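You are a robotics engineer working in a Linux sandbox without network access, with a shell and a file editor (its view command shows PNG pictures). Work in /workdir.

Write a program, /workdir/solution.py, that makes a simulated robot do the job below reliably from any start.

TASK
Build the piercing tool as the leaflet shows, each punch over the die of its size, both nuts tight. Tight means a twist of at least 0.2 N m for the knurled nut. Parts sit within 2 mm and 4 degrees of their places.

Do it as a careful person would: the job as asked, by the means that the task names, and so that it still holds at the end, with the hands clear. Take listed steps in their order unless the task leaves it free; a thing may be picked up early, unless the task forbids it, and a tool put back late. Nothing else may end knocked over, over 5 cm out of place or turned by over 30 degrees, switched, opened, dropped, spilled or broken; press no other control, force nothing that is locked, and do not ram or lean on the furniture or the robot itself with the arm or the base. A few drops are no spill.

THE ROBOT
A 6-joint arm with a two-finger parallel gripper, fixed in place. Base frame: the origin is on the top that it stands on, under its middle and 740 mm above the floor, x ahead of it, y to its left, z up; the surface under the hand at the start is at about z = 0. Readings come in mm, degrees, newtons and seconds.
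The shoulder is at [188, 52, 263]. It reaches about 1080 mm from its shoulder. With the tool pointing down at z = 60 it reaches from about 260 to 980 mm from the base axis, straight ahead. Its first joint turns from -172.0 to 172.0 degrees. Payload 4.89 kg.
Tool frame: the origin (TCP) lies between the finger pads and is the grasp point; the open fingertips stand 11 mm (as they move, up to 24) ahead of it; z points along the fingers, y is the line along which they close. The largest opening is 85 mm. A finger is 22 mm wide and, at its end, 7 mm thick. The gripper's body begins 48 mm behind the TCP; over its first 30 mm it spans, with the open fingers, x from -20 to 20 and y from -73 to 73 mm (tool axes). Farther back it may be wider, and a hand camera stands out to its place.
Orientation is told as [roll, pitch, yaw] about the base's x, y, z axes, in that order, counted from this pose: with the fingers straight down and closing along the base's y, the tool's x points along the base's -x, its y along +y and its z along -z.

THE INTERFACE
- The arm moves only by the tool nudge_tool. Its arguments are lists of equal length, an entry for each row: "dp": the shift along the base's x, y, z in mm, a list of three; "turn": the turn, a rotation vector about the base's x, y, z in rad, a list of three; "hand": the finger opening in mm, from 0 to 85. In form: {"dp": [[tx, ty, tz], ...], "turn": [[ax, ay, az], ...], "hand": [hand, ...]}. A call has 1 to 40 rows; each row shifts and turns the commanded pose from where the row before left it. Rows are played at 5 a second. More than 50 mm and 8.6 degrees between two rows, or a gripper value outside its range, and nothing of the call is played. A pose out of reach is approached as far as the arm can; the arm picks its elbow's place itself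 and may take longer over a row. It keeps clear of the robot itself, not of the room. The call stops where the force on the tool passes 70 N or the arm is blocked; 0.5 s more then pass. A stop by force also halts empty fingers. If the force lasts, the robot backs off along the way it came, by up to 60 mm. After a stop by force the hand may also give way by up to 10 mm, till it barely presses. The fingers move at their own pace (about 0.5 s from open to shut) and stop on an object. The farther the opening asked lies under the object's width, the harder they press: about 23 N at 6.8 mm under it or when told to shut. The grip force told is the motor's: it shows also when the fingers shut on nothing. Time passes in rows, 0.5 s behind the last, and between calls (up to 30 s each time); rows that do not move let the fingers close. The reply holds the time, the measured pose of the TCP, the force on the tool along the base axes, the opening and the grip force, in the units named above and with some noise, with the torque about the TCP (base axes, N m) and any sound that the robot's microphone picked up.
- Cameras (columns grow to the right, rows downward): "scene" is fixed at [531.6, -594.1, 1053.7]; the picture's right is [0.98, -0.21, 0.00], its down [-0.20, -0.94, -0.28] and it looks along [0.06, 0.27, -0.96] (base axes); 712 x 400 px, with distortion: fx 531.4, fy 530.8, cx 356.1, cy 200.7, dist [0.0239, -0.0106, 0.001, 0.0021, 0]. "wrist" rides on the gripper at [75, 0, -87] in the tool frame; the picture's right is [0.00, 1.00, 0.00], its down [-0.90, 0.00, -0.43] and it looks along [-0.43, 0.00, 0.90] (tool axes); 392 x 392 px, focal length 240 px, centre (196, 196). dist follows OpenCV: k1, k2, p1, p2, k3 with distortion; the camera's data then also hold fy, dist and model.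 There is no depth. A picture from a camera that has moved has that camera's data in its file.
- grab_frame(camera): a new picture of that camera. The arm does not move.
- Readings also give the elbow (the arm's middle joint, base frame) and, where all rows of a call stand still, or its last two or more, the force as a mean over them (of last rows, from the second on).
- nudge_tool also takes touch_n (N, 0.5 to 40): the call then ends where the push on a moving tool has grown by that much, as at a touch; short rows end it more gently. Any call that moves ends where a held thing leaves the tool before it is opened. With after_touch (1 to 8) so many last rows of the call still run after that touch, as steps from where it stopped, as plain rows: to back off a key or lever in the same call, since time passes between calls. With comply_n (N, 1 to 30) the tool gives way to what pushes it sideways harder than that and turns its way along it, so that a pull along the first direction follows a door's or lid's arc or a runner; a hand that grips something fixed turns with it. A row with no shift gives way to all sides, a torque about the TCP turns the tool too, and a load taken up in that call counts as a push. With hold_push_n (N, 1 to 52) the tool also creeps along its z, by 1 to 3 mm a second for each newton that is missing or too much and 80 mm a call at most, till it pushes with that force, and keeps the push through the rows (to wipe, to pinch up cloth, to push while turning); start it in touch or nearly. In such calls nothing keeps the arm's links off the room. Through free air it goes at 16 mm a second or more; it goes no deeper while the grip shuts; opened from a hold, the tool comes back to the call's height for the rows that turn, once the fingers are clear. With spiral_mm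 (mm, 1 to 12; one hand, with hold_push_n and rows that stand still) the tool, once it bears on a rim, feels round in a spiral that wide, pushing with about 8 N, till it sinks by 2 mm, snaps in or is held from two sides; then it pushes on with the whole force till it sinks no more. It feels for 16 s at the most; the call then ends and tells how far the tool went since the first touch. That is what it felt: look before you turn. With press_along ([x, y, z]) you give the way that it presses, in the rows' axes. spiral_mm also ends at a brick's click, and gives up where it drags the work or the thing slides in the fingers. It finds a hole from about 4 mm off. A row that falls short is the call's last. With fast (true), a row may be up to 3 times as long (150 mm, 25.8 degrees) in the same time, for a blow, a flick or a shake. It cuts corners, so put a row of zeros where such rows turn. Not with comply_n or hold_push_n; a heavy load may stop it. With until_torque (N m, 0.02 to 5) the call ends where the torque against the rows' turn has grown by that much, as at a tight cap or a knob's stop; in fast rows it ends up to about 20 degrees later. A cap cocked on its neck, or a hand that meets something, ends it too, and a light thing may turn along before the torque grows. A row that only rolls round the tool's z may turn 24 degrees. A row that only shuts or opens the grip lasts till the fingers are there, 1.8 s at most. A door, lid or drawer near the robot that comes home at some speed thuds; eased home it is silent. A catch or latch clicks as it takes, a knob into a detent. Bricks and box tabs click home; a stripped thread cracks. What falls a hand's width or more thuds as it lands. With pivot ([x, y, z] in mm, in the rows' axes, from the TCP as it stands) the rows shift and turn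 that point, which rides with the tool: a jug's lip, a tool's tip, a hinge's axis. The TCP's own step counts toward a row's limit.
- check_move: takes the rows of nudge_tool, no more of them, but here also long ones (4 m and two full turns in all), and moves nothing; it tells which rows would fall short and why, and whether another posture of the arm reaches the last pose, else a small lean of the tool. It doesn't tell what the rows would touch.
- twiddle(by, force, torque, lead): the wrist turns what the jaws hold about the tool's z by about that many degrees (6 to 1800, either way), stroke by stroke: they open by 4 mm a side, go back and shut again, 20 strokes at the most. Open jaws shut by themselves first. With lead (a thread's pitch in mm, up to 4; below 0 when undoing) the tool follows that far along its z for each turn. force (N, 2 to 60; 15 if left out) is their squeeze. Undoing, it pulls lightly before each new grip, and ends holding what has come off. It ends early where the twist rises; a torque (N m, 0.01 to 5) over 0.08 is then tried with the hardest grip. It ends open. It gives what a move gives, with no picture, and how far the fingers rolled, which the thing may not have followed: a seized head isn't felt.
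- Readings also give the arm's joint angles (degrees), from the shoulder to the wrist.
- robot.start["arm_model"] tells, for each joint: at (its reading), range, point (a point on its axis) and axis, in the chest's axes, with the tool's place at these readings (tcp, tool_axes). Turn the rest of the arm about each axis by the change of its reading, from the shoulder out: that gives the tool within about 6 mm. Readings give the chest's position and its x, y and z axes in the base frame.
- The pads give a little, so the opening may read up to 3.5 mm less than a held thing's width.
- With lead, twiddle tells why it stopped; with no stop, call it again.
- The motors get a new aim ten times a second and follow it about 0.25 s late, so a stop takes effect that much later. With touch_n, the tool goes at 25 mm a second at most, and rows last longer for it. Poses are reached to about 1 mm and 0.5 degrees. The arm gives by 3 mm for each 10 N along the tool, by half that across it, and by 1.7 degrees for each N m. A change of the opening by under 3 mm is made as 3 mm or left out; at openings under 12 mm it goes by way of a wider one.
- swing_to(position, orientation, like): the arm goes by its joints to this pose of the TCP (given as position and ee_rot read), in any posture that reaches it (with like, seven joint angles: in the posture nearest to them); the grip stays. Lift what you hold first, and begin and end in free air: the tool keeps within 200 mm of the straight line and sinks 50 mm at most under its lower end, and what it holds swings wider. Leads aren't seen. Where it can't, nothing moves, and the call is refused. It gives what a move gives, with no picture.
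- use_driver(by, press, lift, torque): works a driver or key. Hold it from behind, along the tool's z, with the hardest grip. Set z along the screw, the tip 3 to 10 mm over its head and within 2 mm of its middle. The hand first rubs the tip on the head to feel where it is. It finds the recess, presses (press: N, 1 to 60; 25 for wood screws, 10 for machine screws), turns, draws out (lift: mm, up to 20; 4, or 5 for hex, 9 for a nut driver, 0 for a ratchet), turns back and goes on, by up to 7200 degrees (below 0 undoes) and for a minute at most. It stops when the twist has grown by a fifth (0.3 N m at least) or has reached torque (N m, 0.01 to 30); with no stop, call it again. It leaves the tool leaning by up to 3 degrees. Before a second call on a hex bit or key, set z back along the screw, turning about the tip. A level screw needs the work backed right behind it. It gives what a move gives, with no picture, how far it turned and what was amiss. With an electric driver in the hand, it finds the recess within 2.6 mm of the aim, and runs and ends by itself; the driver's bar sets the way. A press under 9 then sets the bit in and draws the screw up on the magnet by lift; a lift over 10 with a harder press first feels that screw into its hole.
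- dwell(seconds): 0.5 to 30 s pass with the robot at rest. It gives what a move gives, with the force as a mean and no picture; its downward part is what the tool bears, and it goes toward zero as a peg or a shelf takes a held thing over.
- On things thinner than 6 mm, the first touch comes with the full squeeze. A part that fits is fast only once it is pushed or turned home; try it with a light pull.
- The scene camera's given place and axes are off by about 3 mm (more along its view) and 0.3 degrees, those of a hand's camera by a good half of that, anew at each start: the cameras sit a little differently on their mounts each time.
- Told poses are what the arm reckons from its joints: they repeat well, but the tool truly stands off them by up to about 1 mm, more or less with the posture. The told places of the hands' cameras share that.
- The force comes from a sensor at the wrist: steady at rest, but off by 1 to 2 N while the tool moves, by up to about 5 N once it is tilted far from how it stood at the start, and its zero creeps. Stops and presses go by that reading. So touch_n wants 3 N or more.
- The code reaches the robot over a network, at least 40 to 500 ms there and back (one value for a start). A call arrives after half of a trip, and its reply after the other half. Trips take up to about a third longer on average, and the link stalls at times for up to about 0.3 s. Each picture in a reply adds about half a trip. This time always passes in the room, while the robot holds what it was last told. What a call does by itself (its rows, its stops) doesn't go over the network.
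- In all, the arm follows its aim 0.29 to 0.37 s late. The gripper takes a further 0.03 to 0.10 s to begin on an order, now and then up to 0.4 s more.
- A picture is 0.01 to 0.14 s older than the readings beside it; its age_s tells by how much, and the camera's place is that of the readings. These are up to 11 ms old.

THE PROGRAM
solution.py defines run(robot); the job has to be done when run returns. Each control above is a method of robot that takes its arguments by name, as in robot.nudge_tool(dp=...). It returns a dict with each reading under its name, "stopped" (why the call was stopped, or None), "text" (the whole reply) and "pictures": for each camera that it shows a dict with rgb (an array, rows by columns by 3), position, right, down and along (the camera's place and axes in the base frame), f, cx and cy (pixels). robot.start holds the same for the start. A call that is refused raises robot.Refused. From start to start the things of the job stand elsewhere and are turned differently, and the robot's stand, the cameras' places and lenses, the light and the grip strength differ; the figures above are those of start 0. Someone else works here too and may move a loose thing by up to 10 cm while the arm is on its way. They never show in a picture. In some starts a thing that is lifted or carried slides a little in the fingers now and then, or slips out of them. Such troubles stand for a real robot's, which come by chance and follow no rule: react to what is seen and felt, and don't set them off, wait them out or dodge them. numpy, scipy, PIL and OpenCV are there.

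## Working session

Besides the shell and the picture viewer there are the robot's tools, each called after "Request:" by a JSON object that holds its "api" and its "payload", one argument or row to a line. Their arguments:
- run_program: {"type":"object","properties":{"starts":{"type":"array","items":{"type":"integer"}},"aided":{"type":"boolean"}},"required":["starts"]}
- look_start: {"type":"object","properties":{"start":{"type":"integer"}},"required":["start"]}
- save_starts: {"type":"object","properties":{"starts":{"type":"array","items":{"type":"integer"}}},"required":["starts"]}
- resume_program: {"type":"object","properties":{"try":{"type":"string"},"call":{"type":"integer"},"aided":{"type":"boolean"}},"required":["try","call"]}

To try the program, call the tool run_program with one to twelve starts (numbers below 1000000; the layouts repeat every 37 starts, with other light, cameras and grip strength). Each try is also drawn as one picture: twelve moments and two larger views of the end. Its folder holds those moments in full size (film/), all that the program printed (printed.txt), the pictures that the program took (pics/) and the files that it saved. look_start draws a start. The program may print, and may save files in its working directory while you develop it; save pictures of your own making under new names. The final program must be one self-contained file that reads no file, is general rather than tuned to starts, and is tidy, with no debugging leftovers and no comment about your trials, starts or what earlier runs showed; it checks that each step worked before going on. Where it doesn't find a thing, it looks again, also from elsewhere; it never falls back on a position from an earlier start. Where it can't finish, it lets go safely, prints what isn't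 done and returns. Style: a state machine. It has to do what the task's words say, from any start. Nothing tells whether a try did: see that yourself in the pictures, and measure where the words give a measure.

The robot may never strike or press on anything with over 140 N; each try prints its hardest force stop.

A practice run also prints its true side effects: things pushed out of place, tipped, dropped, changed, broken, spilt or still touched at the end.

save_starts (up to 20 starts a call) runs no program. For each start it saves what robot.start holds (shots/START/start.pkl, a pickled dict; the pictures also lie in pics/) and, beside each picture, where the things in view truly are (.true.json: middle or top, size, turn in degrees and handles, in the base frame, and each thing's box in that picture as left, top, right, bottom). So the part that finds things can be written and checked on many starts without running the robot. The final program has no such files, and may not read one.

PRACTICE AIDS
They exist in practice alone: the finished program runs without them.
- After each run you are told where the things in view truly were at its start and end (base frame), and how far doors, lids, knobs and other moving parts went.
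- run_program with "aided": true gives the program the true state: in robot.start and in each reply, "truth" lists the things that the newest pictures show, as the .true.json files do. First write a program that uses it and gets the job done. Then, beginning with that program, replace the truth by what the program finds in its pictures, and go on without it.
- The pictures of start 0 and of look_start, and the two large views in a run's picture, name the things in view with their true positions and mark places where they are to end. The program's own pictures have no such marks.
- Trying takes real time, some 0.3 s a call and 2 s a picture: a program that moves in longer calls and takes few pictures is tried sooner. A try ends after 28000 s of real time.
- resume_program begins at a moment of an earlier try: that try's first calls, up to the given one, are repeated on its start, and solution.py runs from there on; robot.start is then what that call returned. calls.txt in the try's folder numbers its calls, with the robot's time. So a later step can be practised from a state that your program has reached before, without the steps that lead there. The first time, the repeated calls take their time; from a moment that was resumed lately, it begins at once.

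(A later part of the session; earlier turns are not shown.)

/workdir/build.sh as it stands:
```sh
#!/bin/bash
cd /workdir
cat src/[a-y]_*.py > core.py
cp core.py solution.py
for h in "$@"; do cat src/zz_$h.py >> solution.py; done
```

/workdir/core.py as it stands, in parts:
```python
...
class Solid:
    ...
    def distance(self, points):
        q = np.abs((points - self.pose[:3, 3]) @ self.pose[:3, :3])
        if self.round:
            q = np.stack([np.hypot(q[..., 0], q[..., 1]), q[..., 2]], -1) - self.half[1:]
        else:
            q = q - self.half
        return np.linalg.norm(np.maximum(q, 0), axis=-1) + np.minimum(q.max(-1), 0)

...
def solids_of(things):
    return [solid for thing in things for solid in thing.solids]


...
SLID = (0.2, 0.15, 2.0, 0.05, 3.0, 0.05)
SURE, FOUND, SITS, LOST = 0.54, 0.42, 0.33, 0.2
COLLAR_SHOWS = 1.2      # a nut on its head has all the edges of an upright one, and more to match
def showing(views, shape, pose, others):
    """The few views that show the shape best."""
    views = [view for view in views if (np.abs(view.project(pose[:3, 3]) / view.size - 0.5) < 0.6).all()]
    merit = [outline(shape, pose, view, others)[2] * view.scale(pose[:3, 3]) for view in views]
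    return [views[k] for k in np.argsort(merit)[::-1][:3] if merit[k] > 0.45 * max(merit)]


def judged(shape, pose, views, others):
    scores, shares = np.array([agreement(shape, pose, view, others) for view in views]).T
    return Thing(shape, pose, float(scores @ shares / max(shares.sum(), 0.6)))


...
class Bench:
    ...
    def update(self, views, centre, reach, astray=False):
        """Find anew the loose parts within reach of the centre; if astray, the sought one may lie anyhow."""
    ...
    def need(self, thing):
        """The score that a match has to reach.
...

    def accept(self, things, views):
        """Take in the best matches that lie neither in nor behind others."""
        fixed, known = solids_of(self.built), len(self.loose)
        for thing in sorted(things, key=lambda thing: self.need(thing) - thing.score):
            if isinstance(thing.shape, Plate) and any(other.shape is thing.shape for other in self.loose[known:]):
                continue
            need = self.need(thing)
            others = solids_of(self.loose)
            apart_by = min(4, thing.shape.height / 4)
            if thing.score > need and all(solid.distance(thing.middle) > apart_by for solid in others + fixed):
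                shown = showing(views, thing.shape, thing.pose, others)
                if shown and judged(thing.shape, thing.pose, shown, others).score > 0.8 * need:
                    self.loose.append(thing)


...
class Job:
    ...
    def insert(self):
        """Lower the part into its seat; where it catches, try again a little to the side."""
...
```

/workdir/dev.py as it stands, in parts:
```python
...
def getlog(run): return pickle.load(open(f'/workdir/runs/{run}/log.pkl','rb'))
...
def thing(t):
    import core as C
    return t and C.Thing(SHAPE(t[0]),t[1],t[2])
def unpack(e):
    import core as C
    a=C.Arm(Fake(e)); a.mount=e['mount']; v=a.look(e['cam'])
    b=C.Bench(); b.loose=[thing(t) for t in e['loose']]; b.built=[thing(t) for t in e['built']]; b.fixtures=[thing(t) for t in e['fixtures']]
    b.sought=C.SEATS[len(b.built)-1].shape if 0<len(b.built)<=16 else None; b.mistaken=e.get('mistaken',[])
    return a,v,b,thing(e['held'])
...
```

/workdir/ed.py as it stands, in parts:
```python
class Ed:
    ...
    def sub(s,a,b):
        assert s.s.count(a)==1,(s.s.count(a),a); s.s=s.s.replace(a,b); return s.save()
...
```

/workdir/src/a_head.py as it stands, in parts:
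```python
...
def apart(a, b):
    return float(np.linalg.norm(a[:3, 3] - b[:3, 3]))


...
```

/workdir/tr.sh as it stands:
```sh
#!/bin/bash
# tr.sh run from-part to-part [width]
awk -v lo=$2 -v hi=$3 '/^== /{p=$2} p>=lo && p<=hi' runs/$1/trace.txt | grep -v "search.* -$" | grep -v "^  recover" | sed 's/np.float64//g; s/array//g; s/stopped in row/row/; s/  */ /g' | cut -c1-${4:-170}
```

```bash
cd /workdir && cat > t_sg2.py <<'EOF'
# usage: t_sg2.py run:lo:hi -> all matches of the sought plate in sight, and why each was refused
from dev import *; import core as C, sys
np.set_printoptions(precision=1,suppress=True,linewidth=200)
for a in sys.argv[1:]:
    run,lo,hi=a.split(':')
    for e in [e for e in getlog(run) if int(lo)<=e['n']<=int(hi) and e['tag']=='sight']:
        arm,v,b,h=unpack(e); sh=b.sought; old=thing(e['part'])
        print(e['n'],'old',old.middle,round(old.score,2),'truth',[(t['name'],np.array(t['centre']),t['tilt']) for t in e['truth'] or [] if 'plate' in t['name']])
        print('   known',[(t.shape.name,t.middle,round(t.score,2)) for t in b.loose if isinstance(t.shape,C.Plate)])
        seen=[]; acc=b.accept
        def spy(things,views): seen.extend(things); acc(things,views)
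        b.accept=spy; b.update([v],old.middle,60,True)
        for t in sorted([t for t in seen if isinstance(t.shape,C.Plate)],key=lambda t:-t.score)[:8]:
            others=[o for o in b.loose if o is not t and o.shape is not t.shape]
            d=min((s.distance(t.middle),o.shape.name) for o in others+b.built for s in o.solids)
            sh_=C.showing([v],t.shape,t.pose,C.solids_of(others))
            print('   ',t.shape.name,t.middle,round(t.score,2),'IN' if t in b.loose else '--','nearest',np.round(d[0],1),d[1],'judged',round(C.judged(t.shape,t.pose,sh_,C.solids_of(others)).score,2) if sh_ else None)
EOF
timeout 500 ./py t_sg2.py 054_start8:244:266; ./tr.sh 054_start7 0 2000 160 | grep -v 'check would' | grep -n -i -E '!! sight|DROP'
```

```text
245 old [ 448.7 -421.3   12.4] 0.93 truth [('die plate', array([ 550., -330.,   27.]), 0), ('stripper plate', array([ 449., -421.,   12.]), 0), ('punch plate', array([ 308., -212.,   29.]), 0), ('backing plate', array([ 455., -476.,    5.]), 0)]
   known [('punch plate', array([ 308.4, -211.6,   14. ]), np.float64(0.79)), ('stripper plate', array([ 448.7, -421.3,   12.4]), np.float64(0.93)), ('backing plate', array([ 454.5, -475.2,    8.2]), np.float64(0.64))]
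    stripper plate [ 449.2 -420.9   11.6] 0.82 -- nearest -2.8 backing plate judged 0.82
    stripper plate [ 449.2 -420.9   11.6] 0.82 -- nearest -2.8 backing plate judged 0.82
    stripper plate [ 449.2 -420.9   11.6] 0.82 -- nearest -2.8 backing plate judged 0.82
    stripper plate [ 449.2 -420.9   11.6] 0.82 -- nearest -2.8 backing plate judged 0.82
    stripper plate [ 449.2 -420.9   11.6] 0.82 -- nearest -2.8 backing plate judged 0.82
    stripper plate [ 450.6 -420.5   13.4] 0.67 -- nearest -1.0 backing plate judged 0.67
    stripper plate [ 450.6 -420.5   13.4] 0.67 -- nearest -1.0 backing plate judged 0.67
    backing plate [ 457.6 -470.1    9.8] 0.55 -- nearest 26.6 stripper plate judged 0.78
255 old [ 449.  -420.8   12.6] 0.86 truth [('die plate', array([ 550., -330.,   27.]), 0), ('stripper plate', array([ 449., -421.,   12.]), 0), ('punch plate', array([ 308., -212.,   29.]), 0), ('backing plate', array([ 455., -476.,    5.]), 0)]
   known [('punch plate', array([ 308.4, -211.6,   14. ]), np.float64(0.79)), ('stripper plate', array([ 449. , -420.8,   12.6]), np.float64(0.86)), ('backing plate', array([ 455.6, -474.4,    8.8]), np.float64(0.63))]
    stripper plate [ 449.  -420.9   11.9] 0.81 -- nearest -3.9 backing plate judged 0.81
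    stripper plate [ 449.  -420.9   11.9] 0.81 -- nearest -3.9 backing plate judged 0.81
    stripper plate [ 449.  -420.9   11.9] 0.81 -- nearest -3.9 backing plate judged 0.81
    stripper plate [ 449.  -420.8   11.9] 0.81 -- nearest -3.9 backing plate judged 0.81
    stripper plate [ 449.7 -420.7   12.5] 0.76 -- nearest -3.3 backing plate judged 0.76
    stripper plate [ 449.7 -420.7   12.5] 0.76 -- nearest -3.3 backing plate judged 0.76
    backing plate [ 457.4 -470.3   10. ] 0.54 -- nearest 27.2 stripper plate judged 0.77
    stripper plate [ 496.5 -408.1   13.2] 0.51 IN nearest 16.5 backing plate judged 0.5
260 old [ 496.5 -408.1   13.2] 0.51 truth [('die plate', array([ 550., -330.,   27.]), 0), ('stripper plate', array([ 449., -421.,   12.]), 0), ('punch plate', array([ 308., -212.,   29.]), 0), ('backing plate', array([ 455., -476.,    5.]), 0)]
   known [('punch plate', array([ 308.4, -211.6,   14. ]), np.float64(0.79)), ('backing plate', array([ 455.6, -474.4,    8.8]), np.float64(0.63)), ('stripper plate', array([ 496.5, -408.1,   13.2]), np.float64(0.51))]
    stripper plate [ 449.1 -420.8   11.8] 0.84 -- nearest -4.1 backing plate judged 0.84
    stripper plate [ 449.1 -420.8   11.9] 0.84 -- nearest -3.9 backing plate judged 0.84
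    stripper plate [ 449.  -421.1   13.8] 0.83 -- nearest -2.0 backing plate judged 0.83
    stripper plate [ 449.1 -420.9   12.2] 0.83 -- nearest -3.6 backing plate judged 0.83
    stripper plate [ 449.  -420.6   11.7] 0.83 -- nearest -4.1 backing plate judged 0.84
    stripper plate [ 449.  -420.6   11.6] 0.83 -- nearest -4.2 backing plate judged 0.85
    stripper plate [ 449.  -421.    13.6] 0.83 -- nearest -2.2 backing plate judged 0.83
    stripper plate [ 493.4 -408.7   12.5] 0.44 IN nearest 13.6 backing plate judged 0.39
265 old [ 493.4 -408.7   12.5] 0.44 truth [('die plate', array([ 550., -330.,   27.]), 0), ('stripper plate', array([ 449., -421.,   12.]), 0), ('punch plate', array([ 308., -212.,   29.]), 0), ('backing plate', array([ 455., -476.,    5.]), 0)]
   known [('punch plate', array([ 308.4, -211.6,   14. ]), np.float64(0.79)), ('backing plate', array([ 455.6, -474.4,    8.8]), np.float64(0.63)), ('stripper plate', array([ 493.4, -408.7,   12.5]), np.float64(0.44))]
    stripper plate [ 448.8 -420.6   11.8] 0.85 -- nearest -4.0 backing plate judged 0.85
    stripper plate [ 448.8 -420.6   12. ] 0.85 -- nearest -3.8 backing plate judged 0.85
    stripper plate [ 448.8 -420.8   13.6] 0.85 -- nearest -2.3 backing plate judged 0.85
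    stripper plate [ 448.8 -420.8   13.6] 0.85 -- nearest -2.3 backing plate judged 0.85
    stripper plate [ 448.8 -420.4   11.7] 0.84 -- nearest -4.1 backing plate judged 0.87
    stripper plate [ 448.8 -420.4   11.8] 0.84 -- nearest -4.1 backing plate judged 0.86
    stripper plate [ 448.9 -420.7   12.3] 0.84 -- nearest -3.6 backing plate judged 0.84
    stripper plate [ 403.2 -432.8   12.2] 0.5 IN nearest 36.5 backing plate judged 0.5
38: DROP die plate row 4/10 at [-137.2 -52.7 104. ]
41: !! sight #175-176 t=236.2: the die plate is not as it was 
42: !! sight #180-181 t=242.4: the die plate is not as it was 
43: !! sight #185-186 t=249.6: the die plate is not as it was 
44: !! sight #190-191 t=255.7: the die plate is not as it was 
52: DROP stripper plate row 4/8 at [-70.4 -92.7 105.2]
98: DROP backing plate row 2/8 at [-158.4 -74.2 101.1]
```

```bash
cd /workdir && timeout 500 ./py t_sg2.py 054_start7:175:191 | cut -c1-260
```

```text
176 old [ 283.3 -305.8   21.9] 0.84 truth [('die plate', array([ 283., -307.,   23.]), 12), ('stripper plate', array([ 222., -398.,   15.]), 0), ('punch plate', array([ 475., -157.,   19.]), 0), ('backing plate', array([ 220., -322.,   15.]), 0)]
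   known [('punch plate', array([ 476.1, -156.9,    3.8]), np.float64(0.82)), ('die plate', array([ 283.3, -305.8,   21.9]), np.float64(0.84)), ('stripper plate', array([ 221.5, -396.9,   14.2]), np.float64(0.85)), ('backing plate', array([ 221.4, -321. ,   16
    die plate [ 283.4 -305.8   22.4] 0.75 -- nearest 1.7 backing plate judged 0.75
    die plate [ 283.3 -305.8   21.9] 0.73 -- nearest 1.3 backing plate judged 0.73
    die plate [ 283.3 -305.8   21.9] 0.73 -- nearest 1.3 backing plate judged 0.73
    die plate [ 352.7 -312.6   10.2] 0.51 IN nearest 42.6 bolster judged 0.51
    die plate [ 352.7 -312.6   10.2] 0.51 -- nearest 42.6 bolster judged 0.51
    backing plate [ 219.4 -320.9   15. ] 0.45 -- nearest 43.4 die plate judged 0.53
    die plate [ 330.4 -310.7   14.1] 0.41 -- nearest 47.9 backing plate judged 0.41
    die plate [ 262.5 -303.3   29.3] 0.41 -- nearest 8.3 backing plate judged 0.41
181 old [ 352.7 -312.6   10.2] 0.51 truth [('die plate', array([ 283., -307.,   23.]), 12), ('stripper plate', array([ 222., -398.,   15.]), 0), ('punch plate', array([ 475., -157.,   19.]), 0), ('backing plate', array([ 220., -322.,   15.]), 0)]
   known [('punch plate', array([ 476.1, -156.9,    3.8]), np.float64(0.82)), ('stripper plate', array([ 221.5, -396.9,   14.2]), np.float64(0.85)), ('backing plate', array([ 221.4, -321. ,   16.1]), np.float64(0.56)), ('die plate', array([ 352.7, -312.6,   10
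    die plate [ 283.9 -305.5   22.3] 0.72 -- nearest 2.0 backing plate judged 0.72
    die plate [ 283.9 -305.5   22.3] 0.72 -- nearest 2.0 backing plate judged 0.72
    die plate [ 283.9 -305.5   22.2] 0.72 -- nearest 1.9 backing plate judged 0.72
    die plate [ 286.5 -305.8   23.8] 0.63 IN nearest 5.0 backing plate judged 0.63
    die plate [ 331.6 -310.1   14.6] 0.53 -- nearest 49.2 backing plate judged 0.46
    die plate [ 355.9 -312.6   11.5] 0.48 -- nearest 39.4 bolster judged 0.41
    die plate [ 265.8 -303.4   29.3] 0.48 -- nearest 8.3 backing plate judged 0.48
    die plate [ 265.9 -303.4   29.5] 0.48 -- nearest 8.5 backing plate judged 0.48
186 old [ 286.5 -305.8   23.8] 0.63 truth [('die plate', array([ 283., -307.,   23.]), 12), ('stripper plate', array([ 222., -398.,   15.]), 0), ('punch plate', array([ 475., -157.,   19.]), 0), ('backing plate', array([ 220., -322.,   15.]), 0)]
   known [('punch plate', array([ 476.1, -156.9,    3.8]), np.float64(0.82)), ('stripper plate', array([ 221.5, -396.9,   14.2]), np.float64(0.85)), ('backing plate', array([ 221.4, -321. ,   16.1]), np.float64(0.56)), ('die plate', array([ 286.5, -305.8,   23
    die plate [ 283.3 -306.2   22.4] 0.78 -- nearest 1.7 backing plate judged 0.78
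    die plate [ 283.3 -306.1   22.2] 0.78 -- nearest 1.5 backing plate judged 0.78
    die plate [ 283.3 -306.1   22.2] 0.78 -- nearest 1.5 backing plate judged 0.78
    die plate [ 331.8 -310.7   15.1] 0.51 IN nearest 49.4 backing plate judged 0.51
    die plate [ 331.5 -310.7   15. ] 0.5 -- nearest 49.1 backing plate judged 0.5
    die plate [ 283.  -305.8   17. ] 0.44 -- nearest 0.5 backing plate judged 0.44
    die plate [ 283.  -309.2   15.5] 0.41 -- nearest 0.5 backing plate judged 0.44
    backing plate [ 212.7 -321.6   13.4] 0.41 -- nearest 30.1 die plate judged 0.51
191 old [ 331.8 -310.7   15.1] 0.51 truth [('die plate', array([ 283., -307.,   23.]), 12), ('stripper plate', array([ 222., -398.,   15.]), 0), ('punch plate', array([ 475., -157.,   19.]), 0), ('backing plate', array([ 220., -322.,   15.]), 0)]
   known [('punch plate', array([ 476.1, -156.9,    3.8]), np.float64(0.82)), ('stripper plate', array([ 221.5, -396.9,   14.2]), np.float64(0.85)), ('backing plate', array([ 221.4, -321. ,   16.1]), np.float64(0.56)), ('die plate', array([ 331.8, -310.7,   15
    die plate [ 283.4 -305.8   22.3] 0.72 IN nearest 66.9 stripper plate judged 0.72
    die plate [ 283.4 -305.8   22.3] 0.72 -- nearest 66.9 stripper plate judged 0.72
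    die plate [ 331.1 -310.4   14.5] 0.53 -- nearest 64.1 bolster judged 0.46
    die plate [ 261.6 -303.5   27.6] 0.48 -- nearest 70.1 stripper plate judged 0.48
    die plate [ 259.3 -303.3   28.2] 0.48 -- nearest 70.4 stripper plate judged 0.48
    die plate [ 354.7 -312.8   10.7] 0.46 -- nearest 40.6 bolster judged 0.4
    die plate [ 354.7 -312.8   10.7] 0.46 -- nearest 40.6 bolster judged 0.4
    backing plate [ 222.1 -320.8   16. ] 0.41 -- nearest 13.2 die plate judged 0.55
```

```bash
cd /workdir && cat > /tmp/e1.py <<'EOF'
import sys; sys.path.insert(0,'/workdir')
from ed import Ed
e=Ed('c_bench')
e.sub('''    def accept(self, things, views):
        """Take in the best matches that lie neither in nor behind others."""
        fixed, known = solids_of(self.built), len(self.loose)
''','''    def clashes(self, thing, other):
        """Whether the match would lie in the other thing; the sought plate may have fallen across a loose one."""
        plates = isinstance(thing.shape, Plate) and isinstance(other.shape, Plate) and other in self.loose
        if plates and thing.shape is self.sought and thing.score > CLEAR and apart(thing.pose, other.pose) > 25:
            return False
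        return any(solid.distance(thing.middle) <= min(4, thing.shape.height / 4) for solid in other.solids)

    def accept(self, things, views):
        """Take in the best matches that lie neither in nor behind others."""
        known = len(self.loose)
''')
e.sub('''            need = self.need(thing)
            others = solids_of(self.loose)
            apart_by = min(4, thing.shape.height / 4)
            if thing.score > need and all(solid.distance(thing.middle) > apart_by for solid in others + fixed):
''','''            need, others = self.need(thing), solids_of(self.loose)
            if thing.score > need and not any(self.clashes(thing, other) for other in self.loose + self.built):
''')
e.sub("SURE, FOUND, SITS, LOST = 0.54, 0.42, 0.33, 0.2","CLEAR, SURE, FOUND, SITS, LOST = 0.66, 0.54, 0.42, 0.33, 0.2")
EOF
cat ed.py; python3 /tmp/e1.py; grep -n "CLEAR" src/[a-y]*.py; grep -n "def apart" -A4 src/a_head.py
```

```text
class Ed:
    def __init__(s,f): s.f='/workdir/src/'+f+'.py'; s.s=open(s.f).read()
    def sub(s,a,b):
        assert s.s.count(a)==1,(s.s.count(a),a); s.s=s.s.replace(a,b); return s.save()
    def between(s,a,b,new):
        i=s.s.index(a); j=s.s.index(b,i); s.s=s.s[:i]+new+s.s[j:]; return s.save()
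    def save(s): open(s.f,'w').write(s.s); return s
src/c_bench.py:41:CLEAR, SURE, FOUND, SITS, LOST = 0.66, 0.54, 0.42, 0.33, 0.2
src/c_bench.py:289:        if plates and thing.shape is self.sought and thing.score > CLEAR and apart(thing.pose, other.pose) > 25:
72:def apart(a, b):
73-    return float(np.linalg.norm(a[:3, 3] - b[:3, 3]))
74-
75-
76-def swing(a, b):
```

```bash
cd /workdir && ./build.sh && timeout 500 ./py t_sg2.py 054_start7:175:191 054_start8:244:266 | grep -E ' IN |old' | cut -c1-120; cat src/a_head.py
```

```text
176 old [ 283.3 -305.8   21.9] 0.84 truth [('die plate', array([ 283., -307.,   23.]), 12), ('stripper plate', array([ 2
    die plate [ 283.4 -305.8   22.4] 0.75 IN nearest 1.7 backing plate judged 0.75
181 old [ 352.7 -312.6   10.2] 0.51 truth [('die plate', array([ 283., -307.,   23.]), 12), ('stripper plate', array([ 2
    die plate [ 283.9 -305.5   22.3] 0.72 IN nearest 2.0 backing plate judged 0.72
186 old [ 286.5 -305.8   23.8] 0.63 truth [('die plate', array([ 283., -307.,   23.]), 12), ('stripper plate', array([ 2
    die plate [ 283.3 -306.2   22.4] 0.78 IN nearest 1.7 backing plate judged 0.78
191 old [ 331.8 -310.7   15.1] 0.51 truth [('die plate', array([ 283., -307.,   23.]), 12), ('stripper plate', array([ 2
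    die plate [ 283.4 -305.8   22.3] 0.72 IN nearest 66.9 stripper plate judged 0.72
245 old [ 448.7 -421.3   12.4] 0.93 truth [('die plate', array([ 550., -330.,   27.]), 0), ('stripper plate', array([ 44
    stripper plate [ 449.2 -420.9   11.6] 0.82 IN nearest -2.8 backing plate judged 0.82
255 old [ 449.  -420.8   12.6] 0.86 truth [('die plate', array([ 550., -330.,   27.]), 0), ('stripper plate', array([ 44
    stripper plate [ 449.  -420.9   11.9] 0.81 IN nearest -3.9 backing plate judged 0.81
260 old [ 496.5 -408.1   13.2] 0.51 truth [('die plate', array([ 550., -330.,   27.]), 0), ('stripper plate', array([ 44
    stripper plate [ 449.1 -420.8   11.8] 0.84 IN nearest -4.1 backing plate judged 0.84
265 old [ 493.4 -408.7   12.5] 0.44 truth [('die plate', array([ 550., -330.,   27.]), 0), ('stripper plate', array([ 44
    stripper plate [ 448.8 -420.6   11.8] 0.85 IN nearest -4.0 backing plate judged 0.85
"""Build the piercing tool as its leaflet shows.

The program is a state machine (class Job).  It surveys the bench, calibrates
the hand camera on the bolster and then, for each part in the leaflet's order,
finds it, picks it up, seats it and checks it with a picture.  Where the leaflet
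stands in the arm's way, it is slid aside and put back at the end.

Lengths are in mm and forces in N.  Poses are 4 x 4 matrices in the base frame.
The frame of a part lies in the middle of its underside, with z up.
"""
import copy
import re
from dataclasses import dataclass
from functools import lru_cache
from itertools import product, takewhile

import cv2
import numpy as np
from scipy.spatial.transform import Rotation

UP = np.array([0.0, 0.0, 1.0])
ALL_ROUND = tuple(range(0, 360, 15))


# ---------------------------------------------------------------- geometry

def unit(v):
    v = np.asarray(v, float)
    return v / np.maximum(np.linalg.norm(v, axis=-1, keepdims=True), 1e-12)


def frame(axes=np.eye(3), origin=(0, 0, 0)):
    pose = np.eye(4)
    pose[:3, :3], pose[:3, 3] = axes, origin
    return pose


def shift(x=0.0, y=0.0, z=0.0):
    return frame(origin=(x, y, z))


def turn(axis, degrees):
    return frame(Rotation.from_euler(axis, degrees, degrees=True).as_matrix())


def twist(motion):
    """The pose for a shift (first three numbers) and a rotation vector."""
    return frame(cv2.Rodrigues(np.array(motion[3:], float))[0], motion[:3])


def inverse(pose):
    return frame(pose[:3, :3].T, -pose[:3, :3].T @ pose[:3, 3])


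def apply(pose, points):
    return np.asarray(points, float) @ pose[:3, :3].T + pose[:3, 3]


def moved(pose, offset):
    return frame(pose[:3, :3], pose[:3, 3] + offset)


def spun(pose, spins):
    return np.array([pose @ turn("z", spin) for spin in spins])


def angle(a, b):
    """Degrees between two directions."""
    return float(np.degrees(np.arccos(np.clip(unit(a) @ unit(b), -1, 1))))


def apart(a, b):
    return float(np.linalg.norm(a[:3, 3] - b[:3, 3]))


def swing(a, b):
    """The shortest rotation that takes direction a to direction b."""
    return twist(np.r_[0, 0, 0, unit(np.cross(a, b)) * np.radians(angle(a, b))])


def ramp(value, low, high):
    return np.clip((value - low) / (high - low), 0, 1)


class Solid:
    """A box, or a cylinder along z, centred in its frame."""

    def __init__(self, pose, half, round_=False):
        self.pose, self.half, self.round = pose, np.array(half, float), round_
        self.ball = np.append(pose[:3, 3], np.sqrt(self.half @ self.half))

    @classmethod
    def box(cls, x, y, z):
        low, high = np.sort(np.array([x, y, z], float)).T
        return cls(frame(origin=(low + high) / 2), (high - low) / 2)

    @classmethod
    def rod(cls, radius, foot, top, x=0.0, y=0.0):
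        return cls(shift(x, y, (foot + top) / 2), (radius, radius, (top - foot) / 2), True)

    def at(self, pose):
        return Solid(pose @ self.pose, self.half, self.round)

    def hull(self, grow=0.0):
        """Points whose convex hull is the solid."""
        a = np.radians(np.arange(0, 360, 30))
        rim = np.c_[np.cos(a), np.sin(a)] if self.round else [(1, 1), (1, -1), (-1, 1), (-1, -1)]
        points = np.array([(x, y, z) for x, y in rim for z in (-1, 1)])
        return apply(self.pose, points * (self.half + grow))

    def distance(self, points):
        q = np.abs((points - self.pose[:3, 3]) @ self.pose[:3, :3])
        if self.round:
            q = np.stack([np.hypot(q[..., 0], q[..., 1]), q[..., 2]], -1) - self.half[1:]
        else:
            q = q - self.half
        return np.linalg.norm(np.maximum(q, 0), axis=-1) + np.minimum(q.max(-1), 0)

    def hides(self, points, eye, grow=0.0):
        """Which of the points lie behind the solid, seen from the eye."""
        half = self.half + grow
        start, ray = (eye - self.pose[:3, 3]) @ self.pose[:3, :3], (points - eye) @ self.pose[:3, :3]
        ray[np.abs(ray) < 1e-9] = 1e-9
        a, b = (-half - start) / ray, (half - start) / ray
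        enter = np.maximum(np.minimum(a, b).max(1), 0)
        leave = np.minimum(np.maximum(a, b).min(1), 1)
        hit = enter < leave
        if self.round:
            nearest = -(ray[:, :2] @ start[:2]) / (ray[:, :2] ** 2).sum(1)
            t = np.minimum(np.maximum(nearest, enter), leave)
            hit &= np.linalg.norm(start[:2] + t[:, None] * ray[:, :2], axis=1) < half[0]
        return hit


def placed(solids, pose):
    return [solid.at(pose) for solid in solids]


@lru_cache(None)
def circle(radius, z, x=0.0, spacing=1.5):
    """Points and tangents of a level circle."""
    a = np.linspace(0, 2 * np.pi, max(14, int(2 * np.pi * radius / spacing)), endpoint=False)
    return (np.c_[x + radius * np.cos(a), radius * np.sin(a), np.full(len(a), z)],
            np.c_[-np.sin(a), np.cos(a), np.zeros(len(a))])


def line(a, b, spacing=3.0):
    """Points and tangents of a straight edge, short of its corners."""
    a, b = np.array(a, float), np.array(b, float)
    count = max(2, int(np.linalg.norm(b - a) / spacing))
    t = (np.arange(count) + 1) / (count + 1)
    return a + t[:, None] * (b - a), np.tile(unit(b - a), (count, 1))


def flanks(radius, foot, top, eye, x=0.0):
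    """The two outlines of an upright cylinder, seen from the eye."""
    spread = np.arccos(min(radius / max(np.hypot(eye[0] - x, eye[1]), 1e-6), 1))
    sides = np.arctan2(eye[1], eye[0] - x) + np.array([spread, -spread])
    spots = np.c_[x + radius * np.cos(sides), radius * np.sin(sides)]
    spacing = 2.0 / max(np.hypot(eye[0] - x, eye[1]) / np.linalg.norm(eye), 0.05)
    return [line((*spot, foot), (*spot, top), spacing) for spot in spots]


@lru_cache(None)
def rectangle(x, y, z):
    corners = [(x[0], y[0], z), (x[1], y[0], z), (x[1], y[1], z), (x[0], y[1], z)]
    return tuple(line(a, b) for a, b in zip(corners, corners[1:] + corners[:1]))


# ---------------------------------------------------------------- the parts

class Turned:
    """A round part: a stack of (radius, foot, top) sections, perhaps bored.

    The fingers take it by its last section.  Its holds are the heights down to
    which they may reach, best first.  Its twins are the turns that leave it
    unchanged, its falls the poses in which it comes to lie (or to lean, tipped
    by so many degrees), its rests those in which it can be set down.  Its
    footprint and margin are those of it lying.
    """

    def __init__(self, name, finish, sections, holds, bore=0.0, chamfer=0.0, tipped=None):
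        self.name, self.finish, self.sections, self.holds = name, finish, sections, holds
        self.bore, self.chamfer = bore, chamfer
        self.radius, self.neck, self.height = sections[-1]
        self.width = 2 * self.radius
        self.solids = [Solid.rod(*section) for section in sections]
        self.opaque = [Solid.rod(r, foot + chamfer, top - chamfer) for r, foot, top in sections]
        self.flipped = shift(z=self.height) @ turn("y", 180)
        self.twins = np.vstack([spun(way, ALL_ROUND) for way in (np.eye(4), self.flipped)[:1 if self.neck else 2]])
        half, stem = self.height / 2, self.radius - sections[0][0]
        droop = np.degrees(np.arctan2(stem, self.neck)) if self.neck > half else 0.0
        self.lying = shift(self.neck - half, 0, self.radius) @ turn("y", 90 - droop) @ shift(z=-self.neck)
        self.falls = [self.lying]
        self.rests = [np.eye(4), *spun(self.lying, (0, 180))]
        if tipped:
            edge = shift(sections[0][0])
            self.falls.append(shift(-4) @ turn("y", tipped) @ inverse(edge))
        self.footprint = [(foot - half, top - half, -r, r) for r, foot, top in sections]
        self.margin = [(-half - 7, half + 7, -self.radius - 7, self.radius + 7)]

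    def edges(self, eye):
        curves = [circle(self.radius - self.chamfer, self.height)] if self.chamfer else []
        for radius, foot, top in self.sections:
            curves += flanks(radius, foot + self.chamfer, top - self.chamfer, eye)
            curves += [circle(radius, foot + self.chamfer), circle(radius, top - self.chamfer)]
        if self.bore:
            curves += [circle(self.bore, 0), circle(self.bore, self.height)]
        return curves

    def crown(self, up):
        """Curves on the surface that faces up, where the finish shows best."""
        if abs(up[2]) > 0.7:
            radius, z = (self.radius, self.height) if up[2] > 0 else (self.sections[0][0], 0.0)
            return [circle((radius + self.bore) / 2 if self.bore else radius / 4, z)]
        ways = [apply(turn("z", spin), unit(up * (1, 1, 0))) for spin in range(-40, 41, 20)]
        return [line(radius * way + foot * UP, radius * way + top * UP, 2.0)
                for radius, foot, top in self.sections for way in ways]


class Coil(Turned):
    """A spring of round wire: its outlines lie short of its ends by the chamfer, and from the side it is ribbed."""

    def edges(self, eye):
        ends = self.chamfer, self.height - self.chamfer
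        curves = flanks(self.radius, *ends, eye) + [circle(r, z) for r in (self.radius, self.bore) for z in ends]
        for z in np.arange(6.0, self.height - 5, 2.0):
            points, tangents = circle(self.radius, z)
            facing = (unit(eye - points) * np.cross(tangents, UP)).sum(1) > 0.7
            curves.append((points[facing], tangents[facing]))
        return curves


class Plate:
    """A flat part with (x, diameter) holes and studs along its middle line.

    Seen from above it fills its footprint and leaves its margin bare.
    """

    holds, rests, bevel = (2.0, 4.0, 5.5), [np.eye(4)], 0.2

    def __init__(self, name, finish, size, holes=(), studs=(), flange=0.0):
        self.name, self.finish, self.holes, self.studs = name, finish, holes, studs
        self.length, self.width, self.height = size
        self.twins = spun(np.eye(4), (0, 180) if all((-x, d) in holes for x, d in holes) else (0,))
        x, y = self.length / 2, self.width / 2
        self.footprint, self.margin = [(-x, x, -y, y)], [(-x - 12, x + 12, -y - 12, y + 12)]
        self.solids = [Solid.box((-x, x), (-y, y), (0, self.height))]
        self.solids += [Solid.rod(STUD_RADIUS, self.height, STUD_TOP, at) for at in studs]
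        self.solids += [Solid.box((-x - flange, x + flange), (-y, y), (0, 5))] if flange else []
        self.opaque = self.solids

    def edges(self, eye):
        x, y = self.length / 2 - self.bevel, self.width / 2 - self.bevel
        curves = list(rectangle((-x, x), (-y, y), self.height))
        curves += [circle(d / 2, self.height, at, 2.0) for at, d in self.holes]
        for at in self.studs:
            curves += flanks(STUD_RADIUS, self.height, STUD_TOP, eye, at)
        return curves

    def crown(self, up):
        x, y = self.length / 2 - 4, self.width / 2 - 4
        return rectangle((-x, x), (-y, y), self.height)


class Rails:
    """The two bars on which plates are laid out."""

    name, finish, height = "rails", "cream", 10.0
    footprint = [(-145, 145, y - 6, y + 6) for y in (-54, 54)]
    margin = [(-160, 160, y - 18, y + 18) for y in (-54, 54)]
    solids = opaque = [Solid.box(bar[:2], bar[2:], (0, 10)) for bar in footprint]

    def edges(self, eye):
        return [edge for bar in self.footprint for edge in rectangle(bar[:2], bar[2:], self.height)]


class Leaflet:
    """The leaning board; its frame lies in the middle of its lower edge, and its grips pinch the upper one."""

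    name, finish, height = "leaflet", "print", 2.0
    board = shift(z=4) @ turn("x", 60.8)
    grips = spun(board @ shift(0, 289, -2) @ turn("x", 90), (0, 180))
    footprint = [(-210, 210, 0, 40)]
    margin = [(-250, 250, -20, 0), (-250, -215, 0, 30), (215, 250, 0, 30)]
    solids = opaque = [Solid.box((-210, 210), (0, 297), (-4, 0)).at(board),
                       Solid.box((-210, 210), (3, 193), (0, 2))]

    def edges(self, eye):
        return [(apply(self.board, points), tangents @ self.board[:3, :3].T)
                for points, tangents in rectangle((-210, 210), (0, 297), 0)]


STUD_RADIUS, STUD_TOP = 3.0, 38.0
THREAD_PITCH = 1.0
PILLAR_X = (-72.0, 72.0)
STUD_X = (-46.0, 46.0)
STATION_X = (-23.8, -1.9, 24.1)
SIZES = {"small": 6.0, "medium": 9.0, "large": 12.0}


def tool_holes(pillar, over):
    """Two pillar holes and three stations, each so much wider than its punch."""
    return ([(x, pillar) for x in PILLAR_X]
            + [(x, size + over) for x, size in zip(STATION_X, SIZES.values())])


LEAFLET, RAILS = Leaflet(), Rails()
HOLDER = Plate("holder", "cream", (210, 36, 26), [(-90, 18), (-45, 18), (0, 14), (45, 8), (90, 11)], flange=13.0)
HOLDER_FLOOR = 4.0
BOLSTER = Plate("bolster", "green", (210, 90, 22), tool_holes(17.0, 9.0))
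DIE_PLATE = Plate("die plate", "steel", (180, 46, 9), tool_holes(17.2, 9.4))
STRIPPER = Plate("stripper plate", "yellow", (180, 46, 10), tool_holes(17.2, 1.2))
PUNCH_PLATE = Plate("punch plate", "black", (180, 46, 8), tool_holes(17.2, 1.0), STUD_X)
BACKING = Plate("backing plate", "blue", (122, 40, 10), [(x, 7.4) for x in STUD_X])
PILLAR = Turned("guide pillar", "steel", [(8, 0, 87)], (60, 36), chamfer=2.0)
SPRING = Coil("die spring", "yellow", [(13.3, 0, 30)], (6, 2), bore=8.7, chamfer=3.0)
NUT = Turned("knurled nut", "yellow", [(7, 0, 7.5), (12.35, 7.5, 18)], (7, 2), bore=3.8, chamfer=0.15, tipped=49.0)
BUSHES = [Turned(f"{name} die bush", "steel", [(size / 2 + 4, 0, 17)], (9.5, 1.5), size / 2 + 0.2, 0.85)
          for name, size in SIZES.items()]
PUNCHES = [Turned(f"{name} punch", "steel", [(size / 2, 0, 43), (size / 2 + 3, 43, 53)], (44.8, 42, 33.5), chamfer=0.5)
           for name, size in SIZES.items()]
UNKNOWN = Turned("unknown thing", "steel", [(30, 0, 20)], ())
PLATES = [BACKING, STRIPPER, PUNCH_PLATE, DIE_PLATE]
TURNED = [PILLAR, SPRING, NUT, *BUSHES, *PUNCHES]


@dataclass
class Seat:
    """A part's place over the bolster: its foot enters at the mouth and ends at z."""

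    shape: object
    x: float
    z: float
    mouth: float
    host: object = BOLSTER


PLATE_Z = 70.7
SEATS = [
    *(Seat(PILLAR, x, 4, 22) for x in PILLAR_X),
    *(Seat(bush, x, 14, 22) for bush, x in zip(BUSHES, STATION_X)),
    Seat(DIE_PLATE, 0, 22, 91),
    Seat(STRIPPER, 0, 31, 91),
    *(Seat(SPRING, x, 41, 91) for x in PILLAR_X),
    Seat(PUNCH_PLATE, 0, PLATE_Z, 91),
    *(Seat(punch, x, 35.7, 78.7, PUNCH_PLATE) for punch, x in zip(PUNCHES, STATION_X)),
    Seat(BACKING, 0, 88.7, 109, PUNCH_PLATE),
    *(Seat(NUT, x, 104.8, 109, PUNCH_PLATE) for x in STUD_X),
]
```

```bash
cd /workdir && ./build.sh && awk 'length>120{print FILENAME": "FNR}' solution.py; wc -l solution.py; md5sum solution.py; python3 -m pyflakes solution.py 2>&1 | head; grep -n -E "open\(|pickle|truth|import os|import sys|imwrite|TODO|debug" solution.py; cat src/d_arm.py
```

```text
2076 solution.py
84248a1a9e7114f078cd67293f4a883d  solution.py
python3.13: No module named pyflakes


# ---------------------------------------------------------------- the robot's shape

SHOULDER = np.array([60.0, 0.0, 263.0])
UPPER_ARM, FOREARM, SIDE_STEP, WRIST, HAND = 425.0, 392.0, 134.0, 100.0, 242.0
JOINT_LOW = np.array([-165, -90, 12, -60, 25, -171])
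JOINT_HIGH = np.array([165, 107, 161, 268, 155, 171])
TOOL_DOWN = frame(np.diag([-1.0, 1.0, -1.0]))
CAMERA = frame(np.array([(0, 1, 0), (-0.9032, 0, -0.4292), (-0.4292, 0, 0.9032)]).T, (75, 0, -87.5))
STAND = [Solid.box((-120, 160), (-210, 130), (68, 100)), Solid.rod(110, 0, 70),
         Solid.rod(78, 100, 335, x=SHOULDER[0]), Solid.rod(45, 100, 900, -85, -165)]
OPEN = 85.0
SQUEEZE = 28.0
FINGER_HALF = 11.0
TRAVEL_GAP = 66.0


def fingertip(opening):
    """How far the fingertips stand ahead of the TCP."""
    return float(np.sqrt(57.5 ** 2 - (opening / 2 - 5.7) ** 2) - 33.0)


def hand_solids(opening):
    """The fingers and the palm, in the tool frame."""
    tip, y = fingertip(opening), opening / 2
    solids = [Solid.box((-20, 20), (-26, 26), (-75, -48))]
    for side in (-1, 1):
        solids += [Solid.box((-11, 11), (side * y, side * (y + 7)), (tip - 38, tip)),
                   Solid.box((-8, 8), (side * (y + 6), side * (y + 13)), (tip - 38, tip - 5))]
        for a, b, half in (((y + 9, tip - 42), (13, -77), 20), ((y + 9, tip - 42), (y + 26, tip - 49), 14),
                           ((y + 26, tip - 49), (62, -90), 14)):
            a, b = np.array([0, side * a[0], a[1]]), np.array([0, side * b[0], b[1]])
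            solids.append(Solid(moved(swing(UP, b - a), (a + b) / 2), (half, 7, np.linalg.norm(b - a) / 2 + 6)))
    return solids


def hand_balls(opening):
    """Balls (x, y, z, radius) that fill out the hand, with room to spare behind the fingers."""
    tip, y = fingertip(opening), opening / 2
    balls = [(0, 0, z, 46) for z in range(-125, -280, -30)]
    balls += [(82, 0, -98, 26), (56, 0, -114, 14), (0, 0, -96, 44)]
    balls += [(-42, v, z, 20) for v in (-8, 8) for z in (-90, -108)]
    balls += [(x, v, -60, 14) for x in (-9, 9) for v in (-14, 0, 14)]
    for side in (-1, 1):
        balls += [(x, side * (y + out), tip - back, 0) for x in (-11, -5.5, 0, 5.5, 11)
                  for out, back in ((0, 0), (3.5, 0), (7.5, 0), (7.5, 8), (7.5, 16), (7.5, 26), (0, 12))]
        balls += [(x, side * (y + 7), tip - back, 6) for x in (-3, 3) for back in (13, 22, 31)]
        for t in np.linspace(0, 1, 4):
            for (v0, z0), (v1, z1), x in (((y + 9, tip - 42), (13, -77), 13), ((y + 26, tip - 49), (62, -90), 7)):
                balls += [(s * x, side * (v0 + t * (v1 - v0)), z0 + t * (z1 - z0), 10) for s in (-1, 1)]
    return np.array(balls, float)


def posture(poses):
    """For tool poses: joint angles, the wrist's second axis and balls that fill out the arm, with room to spare."""
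    poses = np.reshape(poses, (-1, 4, 4))
    x, z = poses[:, :3, 0], poses[:, :3, 2]
    centre = poses[:, :3, 3] - HAND * z - SHOULDER
    base = (np.arctan2(centre[:, 1], centre[:, 0])
            - np.arcsin(np.minimum(SIDE_STEP / np.hypot(centre[:, 0], centre[:, 1]), 1)))
    out = np.c_[np.cos(base), np.sin(base), np.zeros(len(base))]
    side = np.cross(UP, out)
    axis = unit(np.cross(z, side))
    wrist = centre - WRIST * axis
    far, high = (wrist * out).sum(1), wrist[:, 2]
    bend = np.arccos(np.clip((far ** 2 + high ** 2 - UPPER_ARM ** 2 - FOREARM ** 2)
                             / (2 * UPPER_ARM * FOREARM), -1, 1))
    lean = np.arctan2(far, high) - np.arctan2(FOREARM * np.sin(bend), UPPER_ARM + FOREARM * np.cos(bend))
    pitch = lean + bend + np.arctan2(axis[:, 2], (axis * out).sum(1))
    roll = np.arctan2((np.cross(x, axis) * z).sum(1), -(x * axis).sum(1))
    joints = np.degrees(np.c_[base, lean, bend, pitch, np.arccos((z * side).sum(1)), roll])
    elbow = UPPER_ARM * (np.sin(lean)[:, None] * out + np.cos(lean)[:, None] * UP)
    end = wrist - SIDE_STEP * side
    links = [(wrist - 15 * axis, centre, 4, 45), (end - 13 * side, wrist, 5, 45),
             (elbow + 7 * side, end + 7 * side, 12, 46), (elbow + 27 * side, elbow + 147 * side, 4, 65),
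             (138 * side, 138 * side + 0.15 * elbow, 3, 61), (138 * side + 0.85 * elbow, 138 * side + elbow, 3, 61),
             (138 * side + 0.2 * elbow, 138 * side + 0.8 * elbow, 15, 45)]
    balls = [np.c_[SHOULDER + a + t * (b - a), np.full(len(base), radius)]
             for a, b, count, radius in links for t in np.linspace(0, 1, count)]
    return joints, axis, np.stack(balls, 1)


def in_reach(poses):
    joints = posture(poses)[0]
    return ((joints > JOINT_LOW) & (joints < JOINT_HIGH)).all(1)


def gaps(poses, opening, obstacles, load=()):
    """For tool poses: the gaps from the arm, hand and load to the bench and to each obstacle."""
    poses = np.reshape(poses, (-1, 4, 4))
    solids = [*obstacles, *STAND]
    table = np.full((len(poses), len(solids) + 1), -np.inf)
    able = in_reach(poses)
    if not able.any():
        return table
    poses = poses[able]
    hand = np.vstack([hand_balls(opening), *load])
    points = np.einsum("nij,kj->nki", poses[:, :3, :3], hand[:, :3]) + poses[:, None, :3, 3]
    arm = posture(poses)[2]
    least = np.full((len(poses), len(solids) + 1), 40.0)
    for where, radius, among in ((points, hand[:, 3], solids), (arm[..., :3], arm[0, :, 3], obstacles)):
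        least[:, -1] = np.minimum(least[:, -1], (where[..., 2] - radius).min(1))
        low, high = (where - radius[:, None]).min(1) - 40, (where + radius[:, None]).max(1) + 40
        for k, solid in enumerate(among):
            hull = solid.hull()
            near = ((hull.min(0) < high) & (hull.max(0) > low)).all(1)
            least[near, k] = np.minimum(least[near, k], (solid.distance(where[near]) - radius).min(1))
    table[able] = least
    return table


def room(poses, opening, obstacles, load=()):
    return gaps(poses, opening, obstacles, load).min(1)


def underside(pose, opening, load=()):
    """The height of the lowest point of the hand and its load."""
    balls = np.vstack([hand_balls(opening), *load])
    return float((apply(pose, balls[:, :3])[:, 2] - balls[:, 3]).min())


def straight(a, b, step=45.0):
    """Poses along a straight line from a to b, without a."""
    rotation = Rotation.from_matrix(b[:3, :3] @ a[:3, :3].T).as_rotvec()
    count = int(np.ceil(max(apart(a, b) / step, np.degrees(np.linalg.norm(rotation)) / 8, 1e-6)))
    return [frame(cv2.Rodrigues(t * rotation)[0] @ a[:3, :3], (1 - t) * a[:3, 3] + t * b[:3, 3])
            for t in np.arange(1, count + 1) / count]


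def around(a, b):
    """Poses from a to b, without a, that pass round the base and keep the wrist off its stops."""
    ends = []
    for pose in (a, b):
        x, y, z = pose[:3, 3] - SHOULDER
        bearing = np.degrees(np.arctan2(y, x))
        ends.append(np.r_[bearing, np.hypot(x, y), z, posture(pose)[0][0, 5],
                          turn("z", -bearing)[:3, :3] @ pose[:3, 2]])
    poses = []
    for t in np.linspace(0, 1, 61):
        bearing, far, z, roll, *way = (1 - t) * ends[0] + t * ends[1]
        pose = moved(turn("z", bearing) @ shift(far, 0, z) @ swing(-UP, way) @ TOOL_DOWN, SHOULDER)
        poses.append(pose @ turn("z", roll - posture(pose)[0][0, 5]))
    kept = [a]
    for pose, after in zip(poses[1:], poses[2:]):
        if len(straight(kept[-1], after)) > 1:
            kept += straight(kept[-1], pose)
    return kept[1:] + straight(kept[-1], b)


def raised(pose, height, opening, obstacles, load=(), slant=0.0):
    """The pose lifted to that height, as close to that outward slant as the arm's reach and the obstacles allow."""
    out = unit((pose[:3, 3] - SHOULDER) * (1, 1, 0))
    rise = max(height - pose[2, 3], 0)
    need = np.clip(room(pose, opening, obstacles, load)[0] - 1, -40, 8)
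    slants = sorted((0, -0.3, 0.3, -0.6, 0.6, -1, 1, -1.5, 2), key=lambda other: abs(other - slant))
    options = [moved(pose, rise * (UP + other * out)) for other in slants]
    for option in options:
        if room(straight(pose, option, 25), opening, obstacles, load).min() >= need:
            return option
    return options[int(in_reach(options).argmax())]


def way_out(pose, opening, obstacles, load=()):
    """The poses that lead sideways from under whatever bars the way up; mostly there are none."""
    need = np.clip(room(pose, opening, obstacles, load)[0] - 1, -40, 8)
    steps = [apply(turn("z", way), (far, 0, 0)) for far in (25, 50, 80) for way in range(0, 360, 45)]
    for step in [np.zeros(3), *steps]:
        aside = moved(pose, step)
        top = raised(aside, pose[2, 3] + 100, opening, obstacles, load)
        if room(straight(pose, aside, 10) + straight(aside, top, 15), opening, obstacles, load).min() >= need:
            return straight(pose, aside, 15) if step.any() else []
    return []


def route(start, goal, opening, obstacles, load, slant):
    """The poses of the lowest clear way up, across and down, else of the widest; None if there is none."""
    def gap(leg):
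        return room(leg, opening, obstacles, load).min()

    leave, arrive = np.minimum(room([start, goal], opening, obstacles, load) - 1, 8)
    low = max(pose[2, 3] + TRAVEL_GAP - underside(pose, opening, load) for pose in (start, goal))
    widest, way = 1.0, None
    for height in low + np.array([0, 25, 50, 80, 120, 170, 230, 300]):
        a, b = (raised(pose, height, opening, obstacles, load, slant) for pose in (start, goal))
        up, across, down = straight(start, a, 30), around(a, b), straight(b, goal, 30)
        width = gap([a, *across])
        if width > widest + 1 and gap(up) >= leave and gap(down) >= max(arrive, 0):
            widest = width
            way = (up if apart(start, a) > 1 else []) + across + (down if apart(b, goal) > 1 else [])
        if widest > 16:
            break
    return way


def vantages(target, distance, roll):
    """Tool poses that show the target amid the hand camera's clear field, best first."""
    x, y, _ = target - SHOULDER
    towards = shift(*target) @ turn("z", np.degrees(np.arctan2(y, x)))
    behind = TOOL_DOWN @ shift(z=-distance) @ turn("x", -14) @ inverse(CAMERA)
    ways = [(lean, spin) for lean in (0, 12, -12, 24, -24, 36, -36, 48) for spin in ALL_ROUND]
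    poses = np.array([towards @ turn("y", -lean) @ turn("z", spin) @ behind for lean, spin in ways])
    cost = np.abs(np.array(ways)[:, 0]) / 12 + np.abs(posture(poses)[0][:, 5] - roll) / 40
    return poses[np.argsort(cost)]


# ---------------------------------------------------------------- moving

class Setback(Exception):
    """A step did not work out; the job decides what to try next."""


class Arm:
    """The robot's controls, in terms of poses."""

    def __init__(self, robot):
        self.robot, self.reading = robot, robot.start
        self.hand = OPEN
        self.mount = np.eye(4)

    @property
    def pose(self):
        axes = Rotation.from_euler("xyz", self.reading["ee_rot"], degrees=True).as_matrix()
        return frame(axes @ TOOL_DOWN[:3, :3], self.reading["position"])

    @property
    def opening(self):
        return self.reading["opening"]

    @property
    def roll(self):
        return self.reading["joint angles"][-1]

    def rows(self, poses):
        """The shifts and turns that lead from here through the poses."""
        steps = list(zip([self.pose, *poses], poses))
        return ([(b[:3, 3] - a[:3, 3]).tolist() for a, b in steps],
                [Rotation.from_matrix(b[:3, :3] @ a[:3, :3].T).as_rotvec().tolist() for a, b in steps])

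    def play(self, shifts, turns=None, rest=0, **options):
        """Play rows and then so many still ones; tell why the robot stopped, if it did."""
        still = [[0.0, 0.0, 0.0]]
        turns = still * len(shifts) if turns is None else turns
        shifts = [[float(v) for v in row] for row in shifts] + still * rest
        turns = [[float(v) for v in row] for row in turns] + still * rest
        for first in range(0, len(shifts), 40):
            some = slice(first, first + 40)
            self.reading = self.robot.nudge_tool(
                dp=shifts[some], turn=turns[some], hand=[float(self.hand)] * len(shifts[some]), **options)
            if self.reading["stopped"]:
                return self.reading["stopped"]
        return None

    def follow(self, poses, rest=1, **options):
        return self.play(*self.rows(poses), rest=rest, **options)

    def can_follow(self, poses):
        poses = poses[::-(len(poses) // 40 + 1)][::-1]
        shifts, turns = self.rows(poses)
        answer = self.robot.check_move(dp=shifts, turn=turns, hand=[float(self.hand)] * len(shifts))
        return "would fall short" not in answer["text"]

    def travel(self, goals, obstacles, load=(), beyond=None):
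        """Go to the first goal with a clear way to it and a pose in reach beyond; tell which, or None."""
        opening = max(self.hand, self.opening)
        out = way_out(self.pose, opening, obstacles, load)
        for index, goal in enumerate(goals):
            for slant in (0, 1, 2):
                path = route([self.pose, *out][-1], goal, opening, obstacles, load, slant)
                if path is None:
                    break
                if self.can_follow(out + path + ([] if beyond is None else [beyond[index]])):
                    self.go(out + path)
                    return index
        return None

    def go(self, path, **options):
        stopped = self.follow(path, **options)
        if not stopped and 1.5 < apart(self.pose, path[-1]) < 15:
            stopped = self.follow(straight(self.pose, path[-1]), **options)
        if stopped or apart(self.pose, path[-1]) > 4:
            raise Setback(stopped or "the arm fell short")

    def set_hand(self, opening, rest=3):
        self.hand = float(np.clip(opening, 0, OPEN))
        return self.play([], rest=rest)

    def twiddle(self, degrees, lead, torque):
        """Turn what is between the fingers; tell how far they rolled, and the twist that they came up against."""
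        self.reading = self.robot.twiddle(by=float(degrees), force=SQUEEZE, lead=lead, torque=torque)
        self.hand, stopped = self.opening, self.reading["stopped"] or ""
        short_of = re.search(r"at about ([\d.]+) N m", stopped)
        if stopped and not short_of and "torque" not in stopped:
            raise Setback(stopped)
        return self.reading["fingers rolled"], float(short_of[1]) if short_of else torque if stopped else 0.0

    def look(self, camera="wrist"):
        picture = self.robot.grab_frame(camera=camera)["pictures"][camera]
        hand = placed(hand_solids(self.opening), self.pose)
        if camera == "wrist":
            return View({**picture, "position": (self.pose @ CAMERA)[:3, 3]}, hand, self.mount)
        balls = np.vstack([posture(self.pose)[2][0], *(
            np.r_[apply(self.pose, ball[:3]), ball[3]] for ball in hand_balls(self.opening) if ball[3] > 15)])
        return View(picture, hand + STAND + [Solid.rod(r, z - r, z + r, x, y) for x, y, z, r in balls])
```

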